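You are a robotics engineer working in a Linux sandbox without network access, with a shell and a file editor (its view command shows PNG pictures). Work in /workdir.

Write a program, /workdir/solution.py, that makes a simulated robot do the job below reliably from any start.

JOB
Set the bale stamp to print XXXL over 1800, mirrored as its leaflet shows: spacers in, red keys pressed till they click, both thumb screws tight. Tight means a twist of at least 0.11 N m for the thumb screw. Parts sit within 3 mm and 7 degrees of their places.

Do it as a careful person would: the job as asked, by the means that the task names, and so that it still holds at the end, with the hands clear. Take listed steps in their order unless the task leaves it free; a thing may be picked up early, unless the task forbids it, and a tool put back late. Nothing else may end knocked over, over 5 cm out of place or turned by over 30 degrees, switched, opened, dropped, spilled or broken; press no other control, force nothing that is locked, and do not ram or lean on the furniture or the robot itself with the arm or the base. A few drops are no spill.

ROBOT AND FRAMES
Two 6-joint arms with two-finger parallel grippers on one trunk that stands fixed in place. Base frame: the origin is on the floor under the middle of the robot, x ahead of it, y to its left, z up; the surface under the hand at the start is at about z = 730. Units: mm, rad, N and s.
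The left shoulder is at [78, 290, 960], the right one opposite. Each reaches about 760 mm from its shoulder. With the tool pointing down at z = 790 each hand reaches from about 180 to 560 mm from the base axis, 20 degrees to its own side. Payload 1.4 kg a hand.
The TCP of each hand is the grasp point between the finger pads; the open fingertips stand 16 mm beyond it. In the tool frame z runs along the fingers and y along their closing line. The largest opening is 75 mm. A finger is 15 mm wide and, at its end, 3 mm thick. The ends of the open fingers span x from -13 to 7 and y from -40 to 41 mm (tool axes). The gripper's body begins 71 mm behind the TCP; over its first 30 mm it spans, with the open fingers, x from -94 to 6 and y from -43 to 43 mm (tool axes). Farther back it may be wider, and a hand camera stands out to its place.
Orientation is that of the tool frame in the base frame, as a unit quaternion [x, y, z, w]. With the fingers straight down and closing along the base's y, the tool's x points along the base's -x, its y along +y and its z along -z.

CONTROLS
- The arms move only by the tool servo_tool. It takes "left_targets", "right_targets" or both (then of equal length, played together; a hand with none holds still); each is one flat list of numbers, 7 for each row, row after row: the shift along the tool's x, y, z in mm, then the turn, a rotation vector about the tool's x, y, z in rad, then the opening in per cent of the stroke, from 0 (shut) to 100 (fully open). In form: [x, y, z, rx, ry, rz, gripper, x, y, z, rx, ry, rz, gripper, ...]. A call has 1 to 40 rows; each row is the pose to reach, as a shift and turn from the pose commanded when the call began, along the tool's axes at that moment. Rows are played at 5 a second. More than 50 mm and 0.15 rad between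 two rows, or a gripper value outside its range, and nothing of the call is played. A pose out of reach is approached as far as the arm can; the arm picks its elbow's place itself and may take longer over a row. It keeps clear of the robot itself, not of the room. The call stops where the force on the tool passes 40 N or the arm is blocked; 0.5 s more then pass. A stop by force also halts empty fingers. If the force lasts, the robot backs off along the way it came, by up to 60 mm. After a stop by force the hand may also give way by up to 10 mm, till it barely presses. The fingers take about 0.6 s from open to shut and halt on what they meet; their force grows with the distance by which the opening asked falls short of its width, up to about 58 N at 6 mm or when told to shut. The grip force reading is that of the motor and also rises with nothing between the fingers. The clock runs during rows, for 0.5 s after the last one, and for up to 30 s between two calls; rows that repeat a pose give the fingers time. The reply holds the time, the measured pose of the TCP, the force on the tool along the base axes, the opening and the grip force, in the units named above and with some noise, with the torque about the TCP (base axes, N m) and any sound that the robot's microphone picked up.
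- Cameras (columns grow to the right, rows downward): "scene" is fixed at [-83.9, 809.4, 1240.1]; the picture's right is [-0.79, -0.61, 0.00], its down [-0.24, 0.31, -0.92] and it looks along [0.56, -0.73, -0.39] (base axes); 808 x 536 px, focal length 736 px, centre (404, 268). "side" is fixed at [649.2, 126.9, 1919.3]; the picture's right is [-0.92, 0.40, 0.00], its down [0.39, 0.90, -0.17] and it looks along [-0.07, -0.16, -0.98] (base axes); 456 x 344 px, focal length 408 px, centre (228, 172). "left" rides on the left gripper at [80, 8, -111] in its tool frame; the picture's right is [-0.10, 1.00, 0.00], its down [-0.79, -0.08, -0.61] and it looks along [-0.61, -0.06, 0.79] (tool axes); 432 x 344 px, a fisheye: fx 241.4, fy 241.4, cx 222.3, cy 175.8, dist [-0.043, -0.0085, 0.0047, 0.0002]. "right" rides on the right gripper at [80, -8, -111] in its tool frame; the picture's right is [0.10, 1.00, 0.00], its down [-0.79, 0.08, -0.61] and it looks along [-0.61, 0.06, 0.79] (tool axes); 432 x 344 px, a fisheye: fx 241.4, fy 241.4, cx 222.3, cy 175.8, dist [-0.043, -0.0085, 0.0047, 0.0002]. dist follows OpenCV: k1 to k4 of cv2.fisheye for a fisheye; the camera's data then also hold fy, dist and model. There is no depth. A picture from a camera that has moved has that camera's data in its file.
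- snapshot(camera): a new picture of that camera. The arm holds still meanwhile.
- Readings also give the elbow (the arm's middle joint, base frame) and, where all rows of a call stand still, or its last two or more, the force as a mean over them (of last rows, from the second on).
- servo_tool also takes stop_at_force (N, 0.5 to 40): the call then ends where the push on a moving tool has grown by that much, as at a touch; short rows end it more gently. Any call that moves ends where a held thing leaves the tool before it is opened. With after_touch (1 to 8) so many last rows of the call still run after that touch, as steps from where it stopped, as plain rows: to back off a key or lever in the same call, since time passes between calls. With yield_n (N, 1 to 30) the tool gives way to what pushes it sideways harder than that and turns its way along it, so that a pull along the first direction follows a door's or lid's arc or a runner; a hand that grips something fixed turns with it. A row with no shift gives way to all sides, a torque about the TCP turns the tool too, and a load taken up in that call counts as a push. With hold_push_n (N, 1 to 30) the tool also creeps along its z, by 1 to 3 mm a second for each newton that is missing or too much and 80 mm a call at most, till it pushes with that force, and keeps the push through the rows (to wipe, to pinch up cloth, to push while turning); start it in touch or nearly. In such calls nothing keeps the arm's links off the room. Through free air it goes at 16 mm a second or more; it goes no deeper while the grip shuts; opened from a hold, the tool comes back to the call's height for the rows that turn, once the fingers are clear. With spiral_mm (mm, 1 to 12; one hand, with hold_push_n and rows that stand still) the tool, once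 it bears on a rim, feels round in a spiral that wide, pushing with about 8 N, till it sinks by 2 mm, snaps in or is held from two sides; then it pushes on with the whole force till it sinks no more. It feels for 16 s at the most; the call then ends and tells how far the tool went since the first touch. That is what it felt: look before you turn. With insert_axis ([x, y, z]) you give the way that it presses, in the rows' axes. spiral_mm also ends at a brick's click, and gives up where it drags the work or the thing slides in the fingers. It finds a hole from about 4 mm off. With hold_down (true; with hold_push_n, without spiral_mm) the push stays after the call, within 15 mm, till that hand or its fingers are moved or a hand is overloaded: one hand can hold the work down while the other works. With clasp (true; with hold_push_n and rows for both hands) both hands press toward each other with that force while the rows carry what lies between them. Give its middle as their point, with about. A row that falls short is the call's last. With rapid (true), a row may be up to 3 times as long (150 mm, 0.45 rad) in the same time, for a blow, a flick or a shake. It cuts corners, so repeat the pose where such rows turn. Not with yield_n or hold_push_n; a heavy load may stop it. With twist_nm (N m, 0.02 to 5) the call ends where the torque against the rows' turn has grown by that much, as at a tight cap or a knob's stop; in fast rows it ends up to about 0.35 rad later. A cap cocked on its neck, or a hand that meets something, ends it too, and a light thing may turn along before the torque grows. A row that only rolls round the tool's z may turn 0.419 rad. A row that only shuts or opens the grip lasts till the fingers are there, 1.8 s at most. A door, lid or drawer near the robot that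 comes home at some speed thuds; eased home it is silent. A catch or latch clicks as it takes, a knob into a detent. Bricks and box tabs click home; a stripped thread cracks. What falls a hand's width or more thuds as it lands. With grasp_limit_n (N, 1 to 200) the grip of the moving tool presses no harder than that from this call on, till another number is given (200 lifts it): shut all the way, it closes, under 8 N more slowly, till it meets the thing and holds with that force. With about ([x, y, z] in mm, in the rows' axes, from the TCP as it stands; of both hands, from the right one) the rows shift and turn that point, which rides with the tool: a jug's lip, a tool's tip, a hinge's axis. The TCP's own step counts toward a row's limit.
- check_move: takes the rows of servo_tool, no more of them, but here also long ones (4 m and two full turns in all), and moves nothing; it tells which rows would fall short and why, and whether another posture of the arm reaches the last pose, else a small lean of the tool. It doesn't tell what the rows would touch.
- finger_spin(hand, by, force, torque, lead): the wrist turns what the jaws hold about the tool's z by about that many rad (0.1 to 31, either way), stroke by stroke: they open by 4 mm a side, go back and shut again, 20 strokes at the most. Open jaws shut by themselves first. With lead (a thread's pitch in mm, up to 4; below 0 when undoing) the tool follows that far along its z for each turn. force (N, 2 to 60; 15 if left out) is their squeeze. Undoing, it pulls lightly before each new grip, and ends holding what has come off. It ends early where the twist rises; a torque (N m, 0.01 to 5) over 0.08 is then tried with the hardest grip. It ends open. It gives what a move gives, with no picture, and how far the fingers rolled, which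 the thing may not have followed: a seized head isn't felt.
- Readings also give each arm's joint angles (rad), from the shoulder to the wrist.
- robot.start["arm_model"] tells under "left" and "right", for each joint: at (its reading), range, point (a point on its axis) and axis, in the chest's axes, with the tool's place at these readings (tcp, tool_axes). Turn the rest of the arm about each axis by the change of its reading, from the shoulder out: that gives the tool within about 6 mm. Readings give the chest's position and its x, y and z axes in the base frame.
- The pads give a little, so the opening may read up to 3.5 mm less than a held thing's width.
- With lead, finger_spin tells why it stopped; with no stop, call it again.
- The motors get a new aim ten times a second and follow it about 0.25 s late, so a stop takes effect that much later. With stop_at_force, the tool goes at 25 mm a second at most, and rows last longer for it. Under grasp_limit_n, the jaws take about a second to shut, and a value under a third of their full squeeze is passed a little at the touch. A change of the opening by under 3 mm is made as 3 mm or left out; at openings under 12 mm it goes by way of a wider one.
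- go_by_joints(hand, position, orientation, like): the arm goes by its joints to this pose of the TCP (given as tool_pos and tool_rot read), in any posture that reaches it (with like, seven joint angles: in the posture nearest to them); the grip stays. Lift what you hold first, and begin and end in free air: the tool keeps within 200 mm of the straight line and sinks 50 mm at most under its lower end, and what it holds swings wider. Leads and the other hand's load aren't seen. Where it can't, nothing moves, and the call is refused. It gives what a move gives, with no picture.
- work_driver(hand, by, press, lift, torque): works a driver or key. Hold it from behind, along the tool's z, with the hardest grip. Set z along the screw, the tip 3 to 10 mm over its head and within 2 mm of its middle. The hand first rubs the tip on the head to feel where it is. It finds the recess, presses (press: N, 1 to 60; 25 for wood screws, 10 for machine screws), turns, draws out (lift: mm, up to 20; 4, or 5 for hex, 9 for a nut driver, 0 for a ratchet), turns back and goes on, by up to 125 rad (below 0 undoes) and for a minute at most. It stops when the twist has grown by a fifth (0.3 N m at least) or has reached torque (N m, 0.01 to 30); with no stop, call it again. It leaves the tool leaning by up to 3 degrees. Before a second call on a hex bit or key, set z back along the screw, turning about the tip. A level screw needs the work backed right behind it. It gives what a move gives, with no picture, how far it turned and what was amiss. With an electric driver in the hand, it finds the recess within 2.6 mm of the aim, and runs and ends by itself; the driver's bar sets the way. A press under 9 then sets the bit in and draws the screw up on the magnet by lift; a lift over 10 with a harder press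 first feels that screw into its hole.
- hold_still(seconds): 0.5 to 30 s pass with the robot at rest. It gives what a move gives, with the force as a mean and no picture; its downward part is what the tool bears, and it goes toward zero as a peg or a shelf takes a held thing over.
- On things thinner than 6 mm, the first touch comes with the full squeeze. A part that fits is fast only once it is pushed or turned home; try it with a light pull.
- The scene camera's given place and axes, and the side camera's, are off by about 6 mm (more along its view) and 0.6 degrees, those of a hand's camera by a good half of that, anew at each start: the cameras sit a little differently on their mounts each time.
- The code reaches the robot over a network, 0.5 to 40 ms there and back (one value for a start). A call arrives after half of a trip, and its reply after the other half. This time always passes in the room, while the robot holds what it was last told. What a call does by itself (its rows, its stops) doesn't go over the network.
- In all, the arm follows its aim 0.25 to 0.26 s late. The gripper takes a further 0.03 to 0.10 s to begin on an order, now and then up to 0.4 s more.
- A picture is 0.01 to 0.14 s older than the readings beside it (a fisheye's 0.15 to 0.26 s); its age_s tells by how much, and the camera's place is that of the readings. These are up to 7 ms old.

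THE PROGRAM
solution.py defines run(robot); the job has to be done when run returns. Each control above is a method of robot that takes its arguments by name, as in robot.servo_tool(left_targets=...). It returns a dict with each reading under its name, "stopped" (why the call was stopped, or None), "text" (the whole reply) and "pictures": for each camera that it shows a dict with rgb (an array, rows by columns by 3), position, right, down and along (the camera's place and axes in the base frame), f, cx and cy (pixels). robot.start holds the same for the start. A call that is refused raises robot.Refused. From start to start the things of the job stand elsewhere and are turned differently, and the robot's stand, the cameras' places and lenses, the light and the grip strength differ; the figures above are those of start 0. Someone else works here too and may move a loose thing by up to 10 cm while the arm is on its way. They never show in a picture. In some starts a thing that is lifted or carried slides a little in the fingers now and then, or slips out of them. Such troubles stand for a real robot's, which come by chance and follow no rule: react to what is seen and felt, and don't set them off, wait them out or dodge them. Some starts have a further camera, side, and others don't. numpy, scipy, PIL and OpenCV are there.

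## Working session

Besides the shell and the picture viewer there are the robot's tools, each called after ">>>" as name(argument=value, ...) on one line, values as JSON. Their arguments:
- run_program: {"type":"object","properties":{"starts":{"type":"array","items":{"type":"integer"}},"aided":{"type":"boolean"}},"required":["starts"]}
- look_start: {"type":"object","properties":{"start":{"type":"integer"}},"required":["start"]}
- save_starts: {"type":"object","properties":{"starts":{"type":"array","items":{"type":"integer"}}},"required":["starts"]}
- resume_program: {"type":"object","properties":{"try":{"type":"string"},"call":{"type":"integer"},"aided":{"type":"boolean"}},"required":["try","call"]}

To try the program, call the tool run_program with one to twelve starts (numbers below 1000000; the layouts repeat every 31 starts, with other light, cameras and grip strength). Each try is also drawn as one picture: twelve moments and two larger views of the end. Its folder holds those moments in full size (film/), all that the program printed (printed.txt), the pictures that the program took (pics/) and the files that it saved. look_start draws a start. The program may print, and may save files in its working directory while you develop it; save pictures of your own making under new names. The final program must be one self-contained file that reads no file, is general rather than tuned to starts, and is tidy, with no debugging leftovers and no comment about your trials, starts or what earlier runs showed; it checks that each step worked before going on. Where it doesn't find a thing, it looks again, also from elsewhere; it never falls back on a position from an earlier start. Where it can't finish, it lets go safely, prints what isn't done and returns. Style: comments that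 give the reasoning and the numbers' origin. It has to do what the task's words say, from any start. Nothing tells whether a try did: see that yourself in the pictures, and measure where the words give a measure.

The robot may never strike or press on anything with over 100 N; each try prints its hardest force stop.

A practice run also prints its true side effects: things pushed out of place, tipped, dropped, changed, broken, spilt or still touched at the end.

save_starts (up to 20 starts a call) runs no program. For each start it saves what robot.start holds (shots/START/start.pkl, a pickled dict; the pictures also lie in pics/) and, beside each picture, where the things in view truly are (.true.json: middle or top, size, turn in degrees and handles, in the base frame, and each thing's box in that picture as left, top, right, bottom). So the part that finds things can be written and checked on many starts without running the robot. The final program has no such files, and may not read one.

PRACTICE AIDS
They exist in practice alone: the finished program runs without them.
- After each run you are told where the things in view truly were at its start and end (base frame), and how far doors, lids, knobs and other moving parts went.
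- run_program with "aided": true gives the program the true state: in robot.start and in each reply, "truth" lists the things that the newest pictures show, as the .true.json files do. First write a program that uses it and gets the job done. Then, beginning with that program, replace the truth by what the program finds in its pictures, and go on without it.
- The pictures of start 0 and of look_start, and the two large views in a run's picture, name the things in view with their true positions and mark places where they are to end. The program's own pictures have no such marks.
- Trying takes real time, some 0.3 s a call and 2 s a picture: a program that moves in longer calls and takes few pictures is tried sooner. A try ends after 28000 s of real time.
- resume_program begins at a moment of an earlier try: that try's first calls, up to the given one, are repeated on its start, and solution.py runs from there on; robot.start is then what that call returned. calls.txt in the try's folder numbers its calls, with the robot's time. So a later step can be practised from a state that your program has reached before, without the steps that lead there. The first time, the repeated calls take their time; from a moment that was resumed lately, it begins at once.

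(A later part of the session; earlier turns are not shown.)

View /workdir/runs/041_start97/film.png

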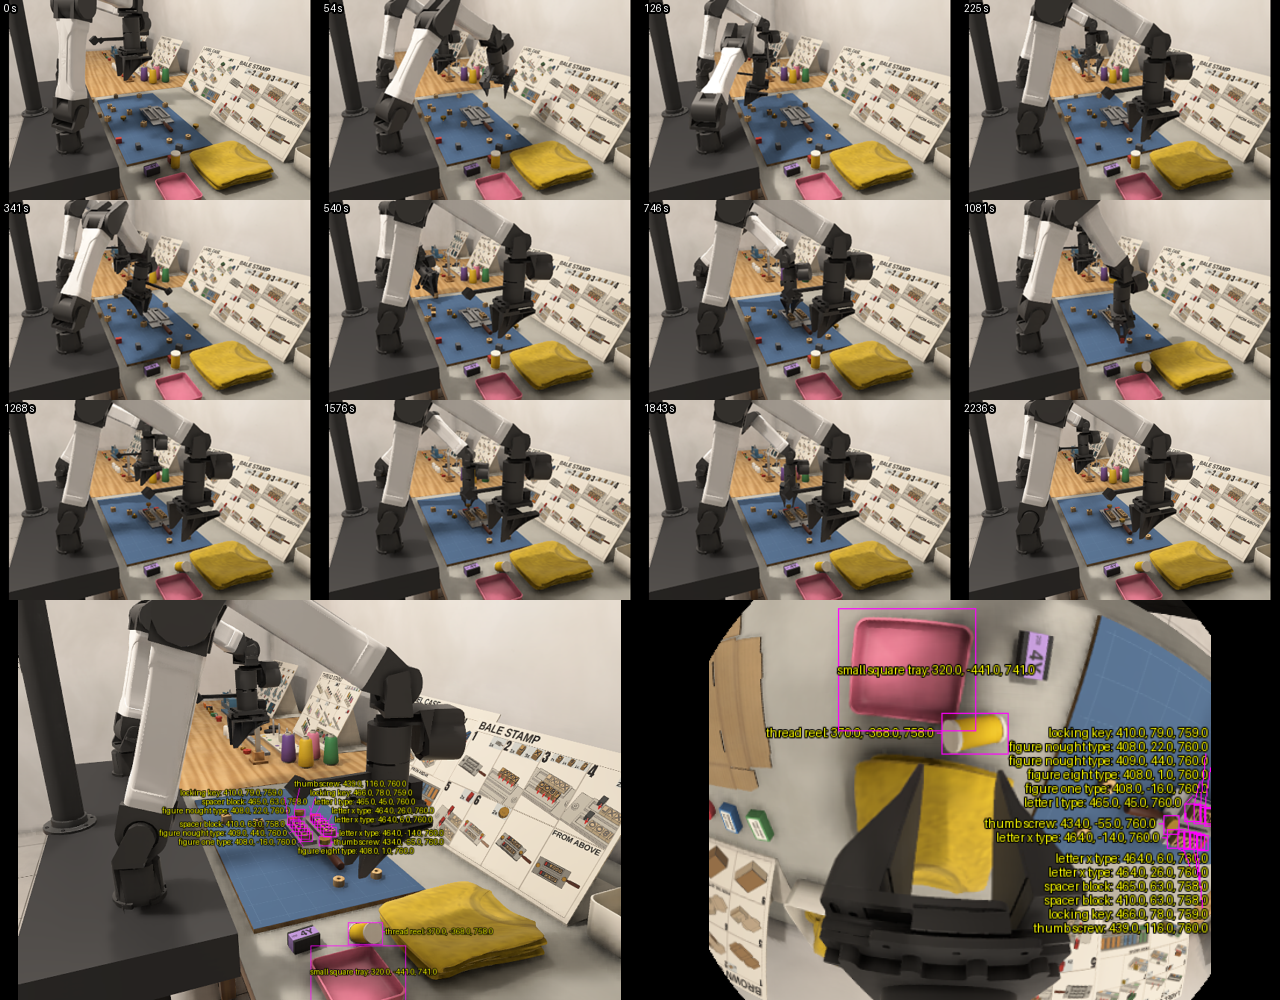

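View /workdir/runs/041_start106/film.png

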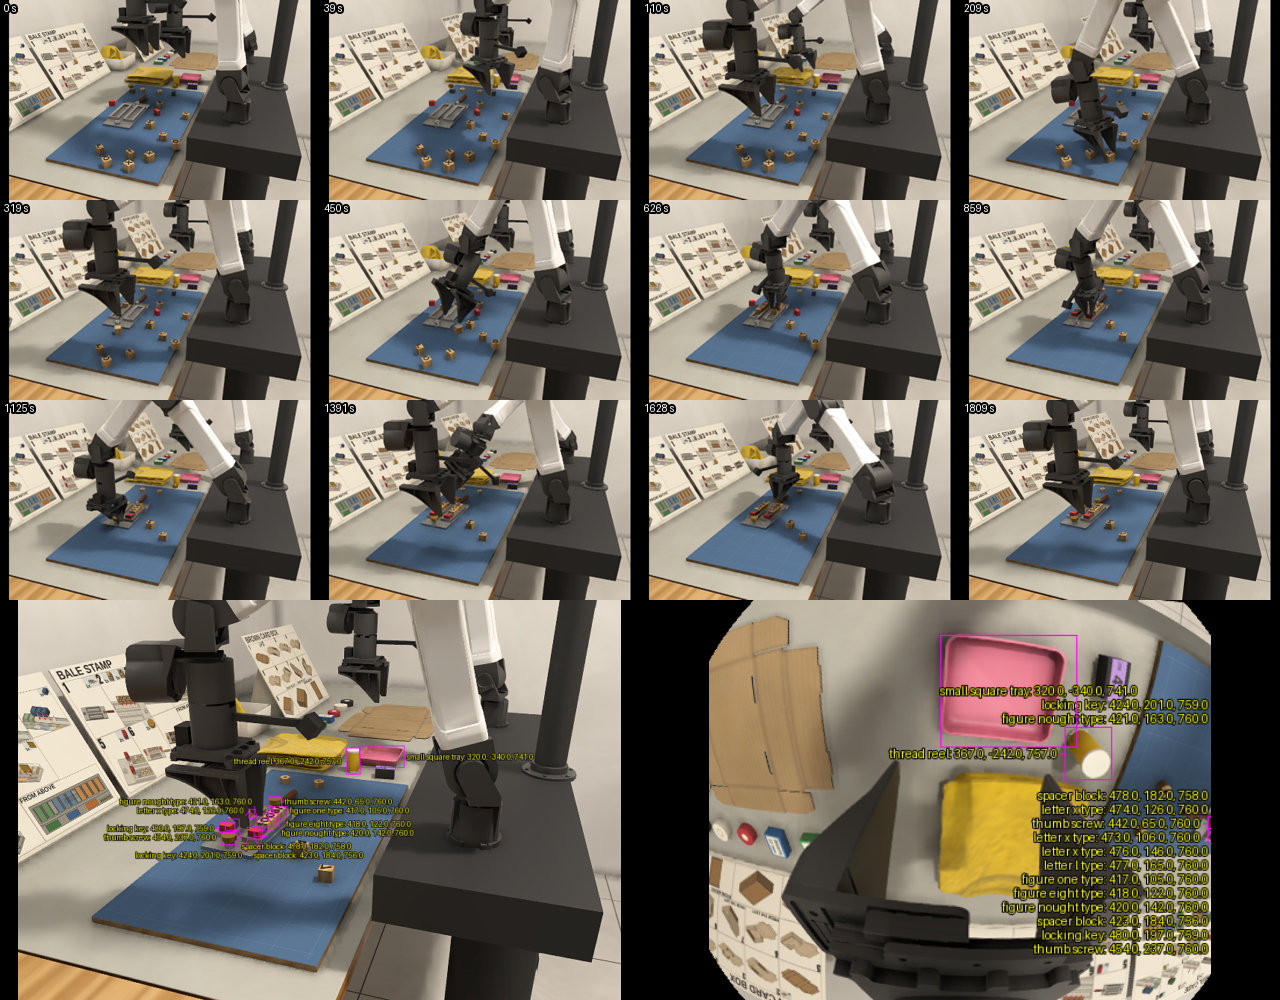

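```bash
cd /workdir && head -5 runs/041_start97/calls.txt; wc -l runs/041_start97/calls.txt; ls runs/041_start97/pics | head -8; cat dev.py
```

```text
1 3.1 s go_by_joints
2 6.6 s servo_tool
3 7.4 s go_by_joints
4 10.7 s servo_tool
5 10.7 s snapshot
800 runs/041_start97/calls.txt
000_left.json
000_left.png
000_right.json
000_right.png
000_scene.json
000_scene.png
000_side.json
000_side.png
import os
os.environ['OMP_NUM_THREADS']='1';os.environ['OPENBLAS_NUM_THREADS']='1'
import glob,pickle,json,time,sys
for _f in sorted(glob.glob('/workdir/src/[a-w]_*.py')): exec(compile(open(_f).read(),_f,'exec'))
np.set_printoptions(precision=2,suppress=True,linewidth=200)
def start(s): return pickle.load(open(f'/workdir/shots/{s}/start.pkl','rb'))
def show(ims,cols,name='a'):
    h=max(i.shape[0] for i in ims);w=max(i.shape[1] for i in ims)
    M=np.zeros((h*((len(ims)+cols-1)//cols),w*cols,3),np.uint8)
    for j,i in enumerate(ims):
        i=np.clip(i,0,255).astype(np.uint8)
        if i.ndim==2:i=np.dstack([i]*3)
        M[j//cols*h:,j%cols*w:][:i.shape[0],:i.shape[1]]=i
    cv2.imwrite(f'/workdir/v/{name}.png',M[...,::-1])
def big(rgb,s): return cv2.resize(np.clip(rgb,0,255).astype(np.uint8),None,fx=s,fy=s,interpolation=cv2.INTER_CUBIC)
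def dots(im,px,s,c=(255,0,0),r=1):
    for p in np.reshape(px,(-1,2)): cv2.circle(im,tuple(int(v) for v in np.round(((p+.5)*s-.5)*16)),int(r*16),c,-1,16,4)
def label(im,t,p=(2,10),c=(255,255,0),sz=.4): cv2.putText(im,str(t),(int(p[0]),int(p[1])),0,sz,c,1,16)
SH={'figure eight type':'8','figure nought type':'0','figure one type':'1','figure seven type':'7','letter l type':'L','letter m type':'M','letter x type':'X','locking key':'key','spacer block':'spacer','thumb screw':'screw'}
BOARDS=pickle.load(open('/workdir/boards.pkl','rb'))
def load(run,only=None):
    L=pickle.load(open(sorted(glob.glob(f'/workdir/runs/{run}'))[-1]+'/log.pkl','rb'));o=[]
    for k,l in enumerate(L):
        if only is not None and k not in only: o.append(None);continue
        v=View(l['pic']);v.C=l['C'];v.l=l;v.n=k;v.opening=l['width'];v.free&=~grown(gripper_mask(v,l['mount'],l['width']),3);o.append(v)
    return o
def truths(views,s):
    W=BOARDS[s%31];d={}
    for v in views:
        for t in v.l['truth'] or []:
            if t['name'] in SH:
                p=apply(inv(W),t['centre'])
                for k in list(d):
                    if norm(d[k]['p']-p)<8: del d[k]
                d[t['name'],tuple(p.round())]=dict(kind=SH[t['name']],p=p,yaw=t['yaw']*DEG-yaw_of(W),tilt=t['tilt'],size=t['size'],n=v.n,ft=t['foot_top_z'])
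    return list(d.values())
```

```bash
cd /workdir && awk '$4=="snapshot"{n++; if ($2>840 && $2<1090) printf "%d:%d@%s ", n, $1, $2}' runs/041_start97/calls.txt; echo; ls runs/041_start97/pics/*.png | sed 's/.*\///; s/.png//; s/_right/r/; s/_left/l/' | tr '\n' ' '; cat mont.py
```

```text
83:283@846.8 84:288@856.2 85:290@863.1 86:294@873.7 87:302@886.6 88:305@898.0 89:308@910.1 90:312@921.4 91:321@937.3 92:324@949.6 93:326@956.8 94:328@962.1 95:330@968.1 96:332@974.4 97:334@981.5 98:336@987.0 99:339@996.6 100:341@1001.7 101:343@1007.4 102:345@1014.0 103:347@1020.5 104:349@1026.2 105:352@1046.1 106:354@1065.7 107:359@1081.4 
000l 000r 000_scene 000_side 006l 009l 012l 015l 018l 021l 025r 027r 031r 034r 037r 040r 043r 045r 048r 052l 055l 059l 062l 064l 067l 069l 072l 074l 077l 079l 082l 084l 087l 090r 093r 095r 097r 100r 102r 106l 115l 119r 123r 132r 135l 140l 147l 150l 154l 160l 163l 167l 169l 174l 179l 181l 183l 187l 189l 195l 200l 202l 206l 214l 216l 220l 228l 231l 236l 245l 248r 254r 259r 261r 265r 274r 277l 282l 291l 293l 297l 305l 308r 312r 320r 323r 327r 332r 334r 338r 347r 350r 353l 357l 367l 370r 372r 374r 376r 379r 381r 383r 386l 388l 390l 392l 394l 397l 400r 402r 408r 413r 416l 422l 427l 431l 434r 438r 453r 455r 461r 468r 470r 472r 474r 476r 478r 480r 484l 486l 488l 490l 492l 494l 496l 498l 503l 508l 511l 515l 521l 523l 525l 527l 529l 532l 534l 537r 539r 541r 543r 545r 547r 549r 554l 558l 563l 565l 570l 575l 578l 588l 597l 606l 615l 625l 634l 643l 652l 662l 671l 680l 691l 701l 704l 708l 713l 717r 722r 727r 730r 740r 749r 758r 767r 776r 786r 795r 804r 813r 822r 832r 841r 850r 859r import sys,glob
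from PIL import Image, ImageDraw
def mont(files,out,cols=3,scale=1.5,crop=None):
    ims=[Image.open(f).convert('RGB') for f in files]
    if crop: ims=[i.crop(crop) for i in ims]
    w=int(max(i.width for i in ims)*scale);h=int(max(i.height for i in ims)*scale)
    M=Image.new('RGB',(w*cols,h*((len(ims)+cols-1)//cols)))
    for j,(f,i) in enumerate(zip(files,ims)):
        i=i.resize((int(i.width*scale),int(i.height*scale)),Image.LANCZOS)
        ImageDraw.Draw(i).text((3,3),f.split('/')[-1],fill=(255,255,0))
        M.paste(i,((j%cols)*w,(j//cols)*h))
    M.save(out)
if __name__=='__main__':
    mont(sys.argv[3:],'/workdir/v/a.png',int(sys.argv[1]),float(sys.argv[2]))
```

```bash
cd /workdir && cat src/i_plan.py src/c_hand.py
```

```text
# ======================================================================================
# Planning the grips. A part goes into the holder in one transfer if some grip suits both
# ends. Otherwise it is put down on the way: to turn it, to pass it to the other hand, or
# to roll it onto another face by picking it up at one tilt and putting it down at another.
# ======================================================================================

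PINCH = np.array([1.0, 0.0, 11.5])  # the middle of the pads' last 10 mm, in the tool frame
# Beyond these tilts the fingers' heel, or the camera, is lower than the fingertips.
TILTS = np.array([-36, -25, -12, 0, 12, 25, 38, 50, 53]) * DEG
SETTING_HEIGHT = WALL_TOP - PLATE_TOP + 1.5  # fingertips this far up a block clear the walls
HOVER = 40.0  # from this high over a grip, the camera sees the part between the fingers
GRIP_REACH = 680.0  # farther than this from an arm's root, few grips are left
OFF_MIDDLE = (0, -3, 3.5, -6, 6.5)  # how far ahead of a part's middle the pads may pinch it
QUARTER_TURNED = np.array([[np.argmax((TURNS * (rz(-k * np.pi / 2) @ R)).sum((1, 2))) for R in TURNS]
                           for k in range(4)])

Slot = collections.namedtuple("Slot", "kind T")
Grip = collections.namedtuple("Grip", "cost arm tool opening width")
Transfer = collections.namedtuple("Transfer", "cost grip goal final")  # goal: the part's pose


def pinching(point, heading, tilt):
    """The tool's pose with its pinch over the point and its fingertips down to the point's level."""
    dip = 5 * np.cos(tilt) + 6 * abs(np.sin(tilt))
    return tool_pose(point + dip * UP, heading, tilt) @ pose(-PINCH)


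PINCHINGS = np.array([[pinching(np.zeros(3), heading, tilt) for tilt in TILTS] for heading in HEADINGS])


def awkwardness(arm, poses):
    """The cost of working at each pose, in transfers; infinite if it or its approach is out of reach."""
    ease = np.minimum(arm.ease(poses), arm.ease(raised(poses, 50)))
    strain = np.interp(ease, (0, 0.1, 0.25), (0.7, 0.18, 0), left=np.inf)
    return strain + 0.6 * (1 + poses[..., 2, 2])


def twins(kind):
    """The turns about its z that leave a part of that kind looking the same."""
    count = {"L": 1, "1": 1, "wide": 4, "narrow": 4, "screw": len(HEADINGS)}.get(kind, 2)
    return np.array([pose(R=rz(2 * np.pi * k / count)) for k in range(count)])


def grips(arms, part, heights):
    """All the ways to take hold of the part that are in reach and touch nothing else."""
    shape, R = part.shape, part.T[:3, :3]
    body = apply(part.T, shape.corners[:24])  # all of a block, or the head of a screw
    middle, foot = body.mean(0), apply(part.T, shape.corners)[:, 2].min()
    if not shape.round:
        axis = R[:, np.argmin(np.abs(R[2]))]
        skews = np.abs(wrapped(HEADINGS, np.pi / 2))
    elif abs(R[2, 2]) < 0.95:
        axis, skews = R[:, 2], np.abs(wrapped(HEADINGS, np.pi)) * 3
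    else:
        axis, skews = R[:, 0], 0 * HEADINGS
    tools, costs = [], []
    for height, ahead in itertools.product((1.5, 2.5, 5, 8, SETTING_HEIGHT, 15, 19), OFF_MIDDLE):
        bite = body[:, 2].max() - foot - height
        if bite > 2.4:
            tool = pose([*middle[:2], foot + height], rz(np.arctan2(axis[1], axis[0]))) @ PINCHINGS
            tool[..., :3, 3] += ahead * np.cross(tool[..., :3, 1], UP)
            off_middle = norm(tool[..., :3, :] @ np.r_[PINCH, 1] - middle, axis=-1)
            # A grip on two corners is a last resort: the part may twist in it, and it shoots
            # out if one of them is off the pads.
            cornered = (skews > 0.1) * (0.9 + abs(ahead) / 3) + skews
            cost = off_middle / (8 if shape.round else 40) + cornered[:, None]
            # Tilted far forward, the fingers reach down with a corner only, which may miss a round head.
            cost += 2 * ramp(bite - 2 * shape.round * ramp(TILTS, 0, 50 * DEG), 6, 4) + 0.2 * (height < 2)
            tools.append(tool[skews < 0.8].reshape(-1, 4, 4))
            costs.append(cost[skews < 0.8].ravel())
    tools, costs = np.vstack(tools), np.concatenate(costs)
    # Where the slab would hide the part from the hovering camera, it has to be gripped blind.
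    sight = np.linspace(middle + 10 * UP, raised(tools, HOVER)[:, :3] @ MOUNT["left"][:, 3], 12)[3:]
    costs += (heights.at(sight) > sight[..., 2]).any(0)
    widths = np.round(np.ptp(tools[:, :3, 1] @ body.T, axis=1))
    found = []
    for arm, width in itertools.product(arms, np.unique(widths)):
        cost = costs + awkwardness(arm, tools)
        for T in arm.failures:  # what did not work is tried in another way next time
            cost += ramp(norm((tools - T)[:, :3] * [30, 30, 30, 1], axis=(1, 2)), 40, 10)
        left = np.nonzero((widths == width) & np.isfinite(cost))[0]
        # The shutting fingers should not catch a neighbour as well.
        cost[left] += 2 * (heights.headroom(tools[left], hand_points(arm.hand, width - 6, 0)) < 0)
        for play, spare, risk in ((5, 4, 0), (4, 1.5, 0.2), (2.2, 0.3, 0.7)):
            clear = heights.headroom(tools[left], hand_points(arm.hand, width + 2 * play, spare)) > 1
            found += [Grip(cost[i] + risk, arm, tools[i], width + 2 * play, width) for i in left[clear]]
            left = left[~clear]
    return found


def overhang(kind, tools):
    """How far short of its neighbour in the row a block stops because the fingers get there
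    first, for the tool's poses in the block's frame. All blocks are about 22 mm high."""
    width, _, height = SHAPES[kind].size
    edges = np.array([(x, 0, z, 1) for z in np.arange(TIP_Z, -10, -1.0)
                      for x in (6.8, np.interp(-z, -FINGER[:, 0], FINGER[:, 1]))]).T
    below = tools[..., 2, :] @ edges < 22 - height / 2
    return np.where(below, tools[..., 0, :] @ edges - width / 2, 0).max(-1).clip(0)


def setting_costs(arm, slot, tools, heights):
    """The cost of setting a part into its slot with the tool at each of the poses."""
    cost, own = awkwardness(arm, tools), inv(slot.T) @ tools
    # Pressed down, the soft wrist buckles and the fingertips stray away from under it.
    stray = own[..., :2, :3] @ unit(WRIST_TO_TCP)
    if slot.kind == "screw":
        cost[np.abs(own[..., 2, 1]) > 0.05] = np.inf
        cost += 0.5 * norm(stray, axis=-1)
    else:
        # The pads must hold a block by its depth: that lines it up with the channel.
        cost[np.abs(own[..., 1, 1]) < 0.998] = np.inf
        cost += 0.7 * np.maximum(-stray[..., 0], 0)  # toward the rest of the row it does no harm
        cost += (0.5 if slot.kind == "key" else 0.05) * overhang(slot.kind, own)
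    usable = np.isfinite(cost)
    room = heights.headroom(tools[usable], hand_points(arm.hand, 32, 1.5))
    cost[usable] += np.where(room > 0.7, (0.4 if slot.kind == "key" else 0.1) * ramp(room, 3.5, 1), np.inf)
    return cost


def parking_costs(arms, heights, keep_off):
    """Free spots on the board, and the cost of each grip there, by arm, spot, heading and tilt."""
    spots = level_points(np.arange(-280, 281, 35), np.arange(-125, 126, 25)).reshape(-1, 3)
    around = spots[:, None] + np.vstack([circle((0, 0, 0), r, 20) for r in (0, 10, 20, 30)])
    spots = spots[np.maximum(heights.at(around), keep_off.at(around)).max(1) < 1]
    tools = np.array([pose(spot + 8 * UP) @ PINCHINGS for spot in spots])
    costs = np.array([awkwardness(arm, tools) for arm in arms])
    for arm, cost in zip(arms, costs):
        usable = np.isfinite(cost)
        clear = heights.headroom(tools[usable], hand_points(arm.hand, 34, 5)) > 2
        cost[usable] += np.where(clear, 0, np.inf)
    return spots, costs


def costs_to_go(arms, kind, slot, parking, heights):
    """What it still costs to set a part that is put down, by spot, the hand's heading, and
    the part's turn (one of TURNS) relative to that heading. Found by value iteration."""
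    shape = SHAPES[kind]
    upright, axis_across = TURNS[:, 2, 2] == 1, TURNS[:, 1, 2] != 0
    held = np.full((len(arms), len(TILTS), len(TURNS)), np.inf)
    for (a, arm), j, ahead in itertools.product(enumerate(arms), np.nonzero(upright)[0], OFF_MIDDLE):
        own = pose(R=TURNS[j].T) @ pose([ahead, 0, 15 - shape.size[2] / 2]) @ PINCHINGS[0]
        tools = (slot.T @ twins(kind))[:, None] @ own
        held[a, :, j] = np.minimum(held[a, :, j], setting_costs(arm, slot, tools, heights).min(0))
    for _ in range(5):
        pick = (parking[..., None] + held[:, None, None]).min((0, 3)) + 9 * shape.round * axis_across
        to_go = 1 + np.min([np.roll(pick, -6 * k, 1)[..., QUARTER_TURNED[k]] for k in range(4)], 0)
        if shape.round:
            to_go[..., upright] += 1.5  # a screw that is stood on its tip may topple
        put = (parking[..., None] + to_go[:, :, None]).min((1, 2))
        for t, u, quarter in itertools.product(range(len(TILTS)), range(len(TILTS)), (-1, 0, 1)):
            rolled = [np.argmax((TURNS * (ry(quarter * np.pi / 2) @ R)).sum((1, 2))) for R in TURNS]
            slant = slant_cost(TILTS[t] - TILTS[u] - quarter * np.pi / 2)
            held[:, t] = np.minimum(held[:, t], put[:, u, rolled] + slant)
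    return np.minimum(to_go, 9)


def slant_cost(angle):
    """The cost of letting go of a part at a slant; from up to 20 degrees it drops onto its face."""
    return np.where(np.abs(angle) < 20 * DEG, 0.5 * (angle / (20 * DEG)) ** 2, np.inf)


def plan_transfer(arms, part, slot, heights, keep_off=None):
    """The best next transfer of the part toward its slot, or None if it cannot be gripped.

    With a keep_off map the part is only to be put aside, somewhere off that map's heights."""
    options, best = grips(arms, part, heights), Transfer(np.inf, None, None, False)
    goals = slot.T @ twins(part.kind)
    for arm in arms if keep_off is None else []:
        own = [grip for grip in options if grip.arm is arm]
        if own:
            tools = goals[:, None] @ (inv(part.T) @ [grip.tool for grip in own])
            cost = setting_costs(arm, slot, tools, heights) + [grip.cost for grip in own]
            k, i = np.unravel_index(cost.argmin(), cost.shape)
            if cost[k, i] < best.cost:
                best = Transfer(cost[k, i], own[i], goals[k], True)
    if options and best.cost > 1.2:
        spots, parking = parking_costs(arms, heights, keep_off or heights)
        to_go = costs_to_go(arms, part.kind, slot, parking, heights)
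        # Near spots are better, but coming back to one may mean going round in circles.
        again = sum(norm(spots - stop, axis=1) < 30 for stop in part.stops)
        to_go += (norm(spots - part.place, axis=1) / 2000 + 0.3 * again)[:, None, None]
        best = best_detour(arms, part, options, spots, parking, to_go, heights, best)
    return best if best.grip else None


def best_detour(arms, part, options, spots, parking, to_go, heights, best):
    """The transfer to a parking spot that beats the best one so far, else that one."""
    @functools.cache
    def put_down(a, t, skew, j):
        cost = parking[a, :, :, t] + np.roll(to_go[..., j], -skew, 1)
        return cost.min(), *np.unravel_index(cost.argmin(), cost.shape)

    skewed = np.array([rz(skew * HEADINGS[1]) @ TURNS for skew in range(6)])
    for grip in sorted(options, key=lambda grip: grip.cost):
        held = inv(grip.tool) @ part.T
        if part.shape.round:
            held = squared(held)
        for t in range(len(TILTS)) if grip.cost + to_go.min() < best.cost else []:
            traces = (skewed * (PINCHINGS[0, t] @ held)[:3, :3]).sum((2, 3))
            skew, j = np.unravel_index(traces.argmax(), traces.shape)
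            cost, s, h = put_down(arms.index(grip.arm), t, skew, j)
            cost += grip.cost + slant_cost(np.arccos(min((traces.max() - 1) / 2, 1)))
            if cost < best.cost:
                goal = resting(part.shape, (PINCHINGS[h, t] @ held)[:3, :3], spots[s], 0)
                if heights.headroom(goal @ inv(held), hand_points(grip.arm.hand, grip.opening, 2)) > 1.5:
                    best = Transfer(cost, grip, goal @ inv(held) @ inv(grip.tool) @ part.T, False)
    return best


def plan_shove(arms, part, heights):
    """The arm and the tool's poses for pushing a part that lies too far off for a good grip
    sideways into reach, or None. The shut hand is rolled on its side, in which it can lie
    flatter and reach 40 mm farther, and pushes with its fingers' straight front edge."""
    def excess(place):
        return max(min(norm((place - arm.true_root)[:2]) for arm in arms) - GRIP_REACH, 0)

    best, least, lengths = None, excess(part.place) - 5, np.arange(-12, 120, 3)
    for arm, heading, side, veer in itertools.product(arms, HEADINGS, (-1, 1), (0, 15 * DEG)):
        tool = (pose([*part.place[:2], part.foot], rz(heading)) @ tool_pose([9, 0, 6.5], 0, 58.5 * DEG)
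                @ pose(R=rz(side * np.pi / 2)) @ pose([-6.8 - 11, 0, -TIP_Z]))  # touching a 22 mm block
        pushes = lengths[:, None] * (rz(side * veer) @ tool[:3, 0])
        tools = np.array([shifted(tool, push) for push in pushes])
        ahead = heights.at(part.place + pushes[:, None] + circle((0, 0, 0), 8, 12)).max(1)
        last = np.cumprod(np.isfinite(awkwardness(arm, tools)) & ((ahead < part.foot + 2) | (lengths < 0))
                          & (heights.headroom(tools, hand_points(arm.hand, 0, 1)) > 1)).sum() - 1
        if last > 8 and excess(part.place + pushes[last]) + lengths[last] / 50 < least:
            best, least = (arm, tools[:last + 1]), excess(part.place + pushes[last]) + lengths[last] / 50
    return best


def between_pads(part, held, width):
    """The part's pose in the hand once the pads have centred it and squared it up, from its
    pose before and the width that they hold; None if the part cannot be that wide."""
    held, size = pose(held[:3, 3] * [1, 0, 1], held[:3, :3]), part.shape.size
    leeway = 3.8 if part.kind in STAND_INS else 1.5
    faces = [k for k in range(3) if abs(held[1, k]) > 0.55 and abs(size[k] - width) < leeway]
    if faces and not part.shape.round:
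        normal = max((held[:3, k] * np.sign(held[1, k]) for k in faces), key=lambda normal: normal[1])
        axis = np.cross(normal, [0, 1, 0])
        return nudged(held, np.r_[0, 0, 0, unit(axis) * np.arcsin(norm(axis))])
    return held if abs(np.ptp(apply(held, part.shape.corners[:24])[:, 1]) - width) < 3 else None


def squared(held):
    """A round part's pose in the hand, spun so that its y lies along the closing line."""
    return held @ pose(R=rz(np.arctan2(-held[1, 0], held[1, 1])))


# ======================================================================================
# The gripper as its own camera sees it. Figures are in the tool frame; the finger's profile
# was triangulated from hand pictures at several openings.
# ======================================================================================

STROKE = 75.0
MOUNT = {hand: pose([80.5, -7.9 * s, -110.4],
                    rz(-(90 + 5.62 * s) * DEG) @ rx(37.72 * DEG) @ rz(np.pi))
         for hand, s in SIDE.items()}
MOUNT_SIGMA = np.array([3, 2, 5, 0.005, 0.005, 0.005])
TIP_Z = 16.5
# The edges that bound a finger in the picture; y counts from half the opening outward.
FINGER_FRONT = np.array([(6.8, 3.1, 14), (6.8, 4.2, 8), (6.8, 7.35, -10), (6.8, 15.5, -30),
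                         (6.8, 20.5, -42)])
FINGER_BACK = np.array([(-3.7, -0.1, 15), (-15.2, 0.3, 5), (-39.7, 1.5, -25), (-54.6, 2.1, -42)])
FINGER_END = np.array([(6.3, 0.7, 16.7), (6.3, 1.6, 16.7)])
# Its cross sections: z, the back edge's x and the outer face's y.
FINGER = np.array([(TIP_Z, -5, 2.6), (5, -14, 4.6), (-10, -26, 7.3), (-25, -38, 13.4),
                   (-42, -55, 20.5), (-55, -94, 25)])


def finger_section(row, opening, side):
    z, back, outer = row
    return np.array([(x, side * (opening / 2 + y), z) for x in (6.8, back) for y in (0, outer)])


def gripper_mask(view, mount, opening):
    """The pixels that the hand's own fingers and body cover."""
    mask = view.outline(CORNERS * [101, 124, 60] + [-43.5, 0, -88], mount)
    for side in (-1, 1):
        sections = [finger_section(row, opening, side) for row in FINGER]
        sections.append(sections[-1] - 12 * UP)
        for pair in zip(sections, sections[1:]):
            mask |= view.outline(np.vstack(pair), mount)
    return mask


def match_fingers(hand, views):
    """Finds the fingers' edges in the views, which tells how the camera sits on its mount."""
    edges = np.vstack([cut(FINGER_FRONT, 4, False), cut(FINGER_BACK, 6, False),
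                       cut(FINGER_END, 0.3, False)])
    x = np.zeros(6)
    for reach in (10, 4, 3, 1.5):
        found = [Matches(view, nudged(MOUNT[hand], x * MOUNT_SIGMA),
                         (edges + [0, view.opening / 2, 0]) * [1, side, 1], view.rgb, "step",
                         reach, 15, max(0.3, reach / 5), masked=False)
                 for view in views for side in (-1, 1)]
        x, information = solve(lambda x: np.concatenate(
            [m.residual(nudged(MOUNT[hand], x * MOUNT_SIGMA)) for m in found]), x)
    # The profile's own errors are the same in every view, so all count as half of one.
    return x, np.linalg.cholesky(information / (2 * len(views)) + 1e-6 * np.eye(6)).T


def hand_points(hand, opening, spare):
    """Points all over the hand, for keeping it off things: spare mm clear of the fingertips
    and more farther up, where an error of angle adds to that."""
    points = []
    for z in (TIP_Z, 12, 6, 0, -8, -16, -25, -34, -42, -48, -55, -66):
        back, outer = (np.interp(-z, -FINGER[:, 0], FINGER[:, k]) for k in (1, 2))
        clear = spare + 0.02 * (TIP_Z - z)
        xs = np.linspace(back - clear, 6.8 + clear, 2 + int(-back / 14))
        ys = np.linspace(0, outer + clear, 2 + int(outer / 14))
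        points += [(x, side * (opening / 2 + y), z) for x in xs for y in ys for side in (-1, 1)]
    body = [level_points(np.linspace(-98, 10, count), np.linspace(-45, 45, 7), z).reshape(-1, 3)
            for z, count in ((-66, 7), (-85, 2), (-105, 2))]
    camera = MOUNT[hand][:3, 3]
    boom = np.linspace((-10, 0, -98), camera + 12 * UP, 8)
    housing = [apply(MOUNT[hand], np.array(c) * 13.3) for c in itertools.product((-1, 0, 1), repeat=3)]
    motors = [circle((-WRIST_TO_TCP[0], 0, z), r, 8) for z, r in ((-120, 40), (-166, 70))]
    return np.vstack([points, *body, boom, housing, *motors])


def camera_room(hand, T, q):
    """How many mm the camera may still come nearer to the upper arm, for poses in the base frame
    and their joint angles. The robot refuses to bring it within about 75 mm of that link's axis."""
    swing, lean = SIDE[hand] * q[..., :1], q[..., 1:2]
    outward = np.cos(swing) * [1, 0, 0] + np.sin(swing) * [0, 1, 0]
    link = np.sin(lean) * outward + np.cos(lean) * UP
    way = T[..., :3, :] @ MOUNT[hand][:, 3] - ARM_ROOT[hand] - SHOULDER_OUT * outward
    return norm(np.cross(way, link), axis=-1) - 85
```

```bash
cd /workdir && P=runs/041_start97/pics; python mont.py 3 1.0 $P/{308,312,320,323,327,332,334,338,347}_right.png; sed -n 283,312p runs/041_start97/calls.txt | tr '\n' ';'
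```

```text
283 846.8 s snapshot;284 850.2 s servo_tool;285 851.1 s servo_tool;286 852.6 s servo_tool;287 856.2 s servo_tool;288 856.2 s snapshot;289 863.0 s servo_tool;290 863.1 s snapshot;291 866.6 s servo_tool;292 868.3 s servo_tool;293 873.7 s servo_tool;294 873.7 s snapshot;295 877.0 s servo_tool;296 878.7 s servo_tool;297 879.9 s servo_tool;298 881.0 s servo_tool;299 881.9 s servo_tool;300 883.5 s servo_tool;301 886.6 s servo_tool;302 886.6 s snapshot;303 895.5 s servo_tool;304 898.0 s servo_tool;305 898.0 s snapshot;306 902.5 s servo_tool;307 910.1 s servo_tool;308 910.1 s snapshot;309 913.6 s servo_tool;310 915.4 s servo_tool;311 921.4 s servo_tool;312 921.4 s snapshot;
```

View /workdir/v/a.png

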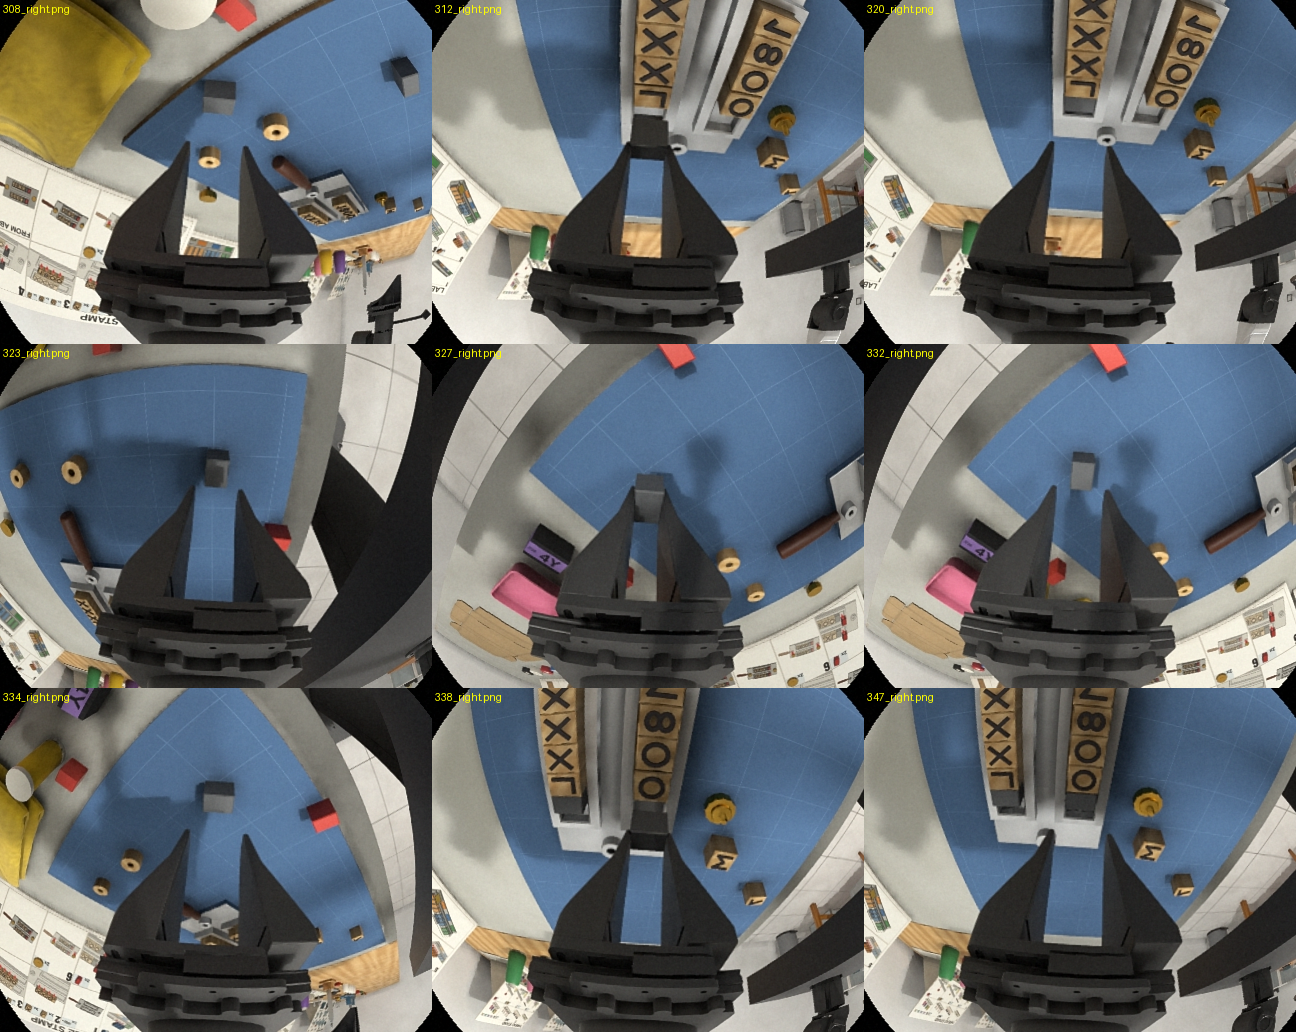

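```bash
cd /workdir && P=runs/041_start97/pics; python mont.py 3 1.0 $P/{350,370,372,374,376,379,397,400,402,408,413,434}_right.png; sed -n 313,362p runs/041_start97/calls.txt | tr '\n' ';'
```

```text
313 925.1 s servo_tool;314 926.8 s servo_tool;315 929.2 s servo_tool;316 930.7 s servo_tool;317 931.6 s servo_tool;318 932.6 s servo_tool;319 934.1 s servo_tool;320 937.2 s servo_tool;321 937.3 s snapshot;322 943.6 s servo_tool;323 949.6 s servo_tool;324 949.6 s snapshot;325 956.8 s servo_tool;326 956.8 s snapshot;327 962.1 s servo_tool;328 962.1 s snapshot;329 968.1 s servo_tool;330 968.1 s snapshot;331 974.4 s servo_tool;332 974.4 s snapshot;333 981.5 s servo_tool;334 981.5 s snapshot;335 987.0 s servo_tool;336 987.0 s snapshot;337 991.8 s servo_tool;338 996.6 s servo_tool;339 996.6 s snapshot;340 1001.7 s servo_tool;341 1001.7 s snapshot;342 1007.4 s servo_tool;343 1007.4 s snapshot;344 1014.0 s servo_tool;345 1014.0 s snapshot;346 1020.5 s servo_tool;347 1020.5 s snapshot;348 1026.2 s servo_tool;349 1026.2 s snapshot;350 1041.5 s servo_tool;351 1046.0 s servo_tool;352 1046.1 s snapshot;353 1065.7 s servo_tool;354 1065.7 s snapshot;355 1069.4 s servo_tool;356 1071.3 s servo_tool;357 1078.8 s servo_tool;358 1081.4 s servo_tool;359 1081.4 s snapshot;360 1084.9 s servo_tool;361 1085.8 s servo_tool;362 1087.4 s servo_tool;Traceback (most recent call last):
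  File "/workdir/mont.py", line 14, in <module>
    mont(sys.argv[3:],'/workdir/v/a.png',int(sys.argv[1]),float(sys.argv[2]))
    ~~~~^^^^^^^^^^^^^^^^^^^^^^^^^^^^^^^^^^^^^^^^^^^^^^^^^^^^^^^^^^^^^^^^^^^^^
  File "/workdir/mont.py", line 4, in mont
    ims=[Image.open(f).convert('RGB') for f in files]
         ~~~~~~~~~~^^^
    fp = builtins.open(filename, "rb")
FileNotFoundError: [Errno 2] No such file or directory: 'runs/041_start97/pics/397_right.png'
```

View /workdir/v/a.png

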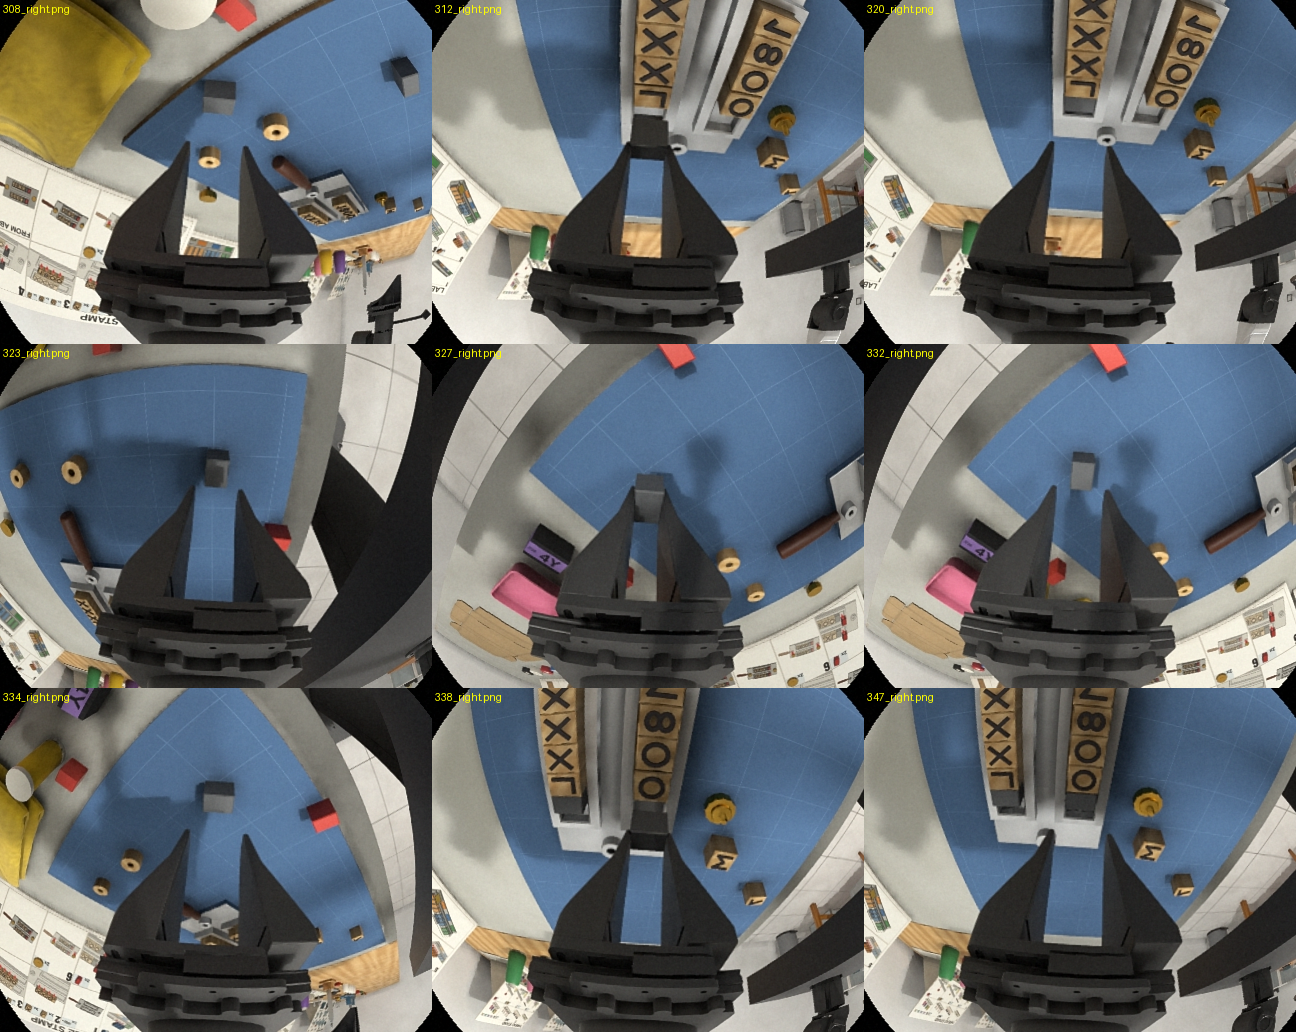

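```bash
cd /workdir && P=runs/041_start97/pics; python mont.py 3 1.0 $P/{370,372,374,400,402,408}_right.png
```

```text
(no output)
```

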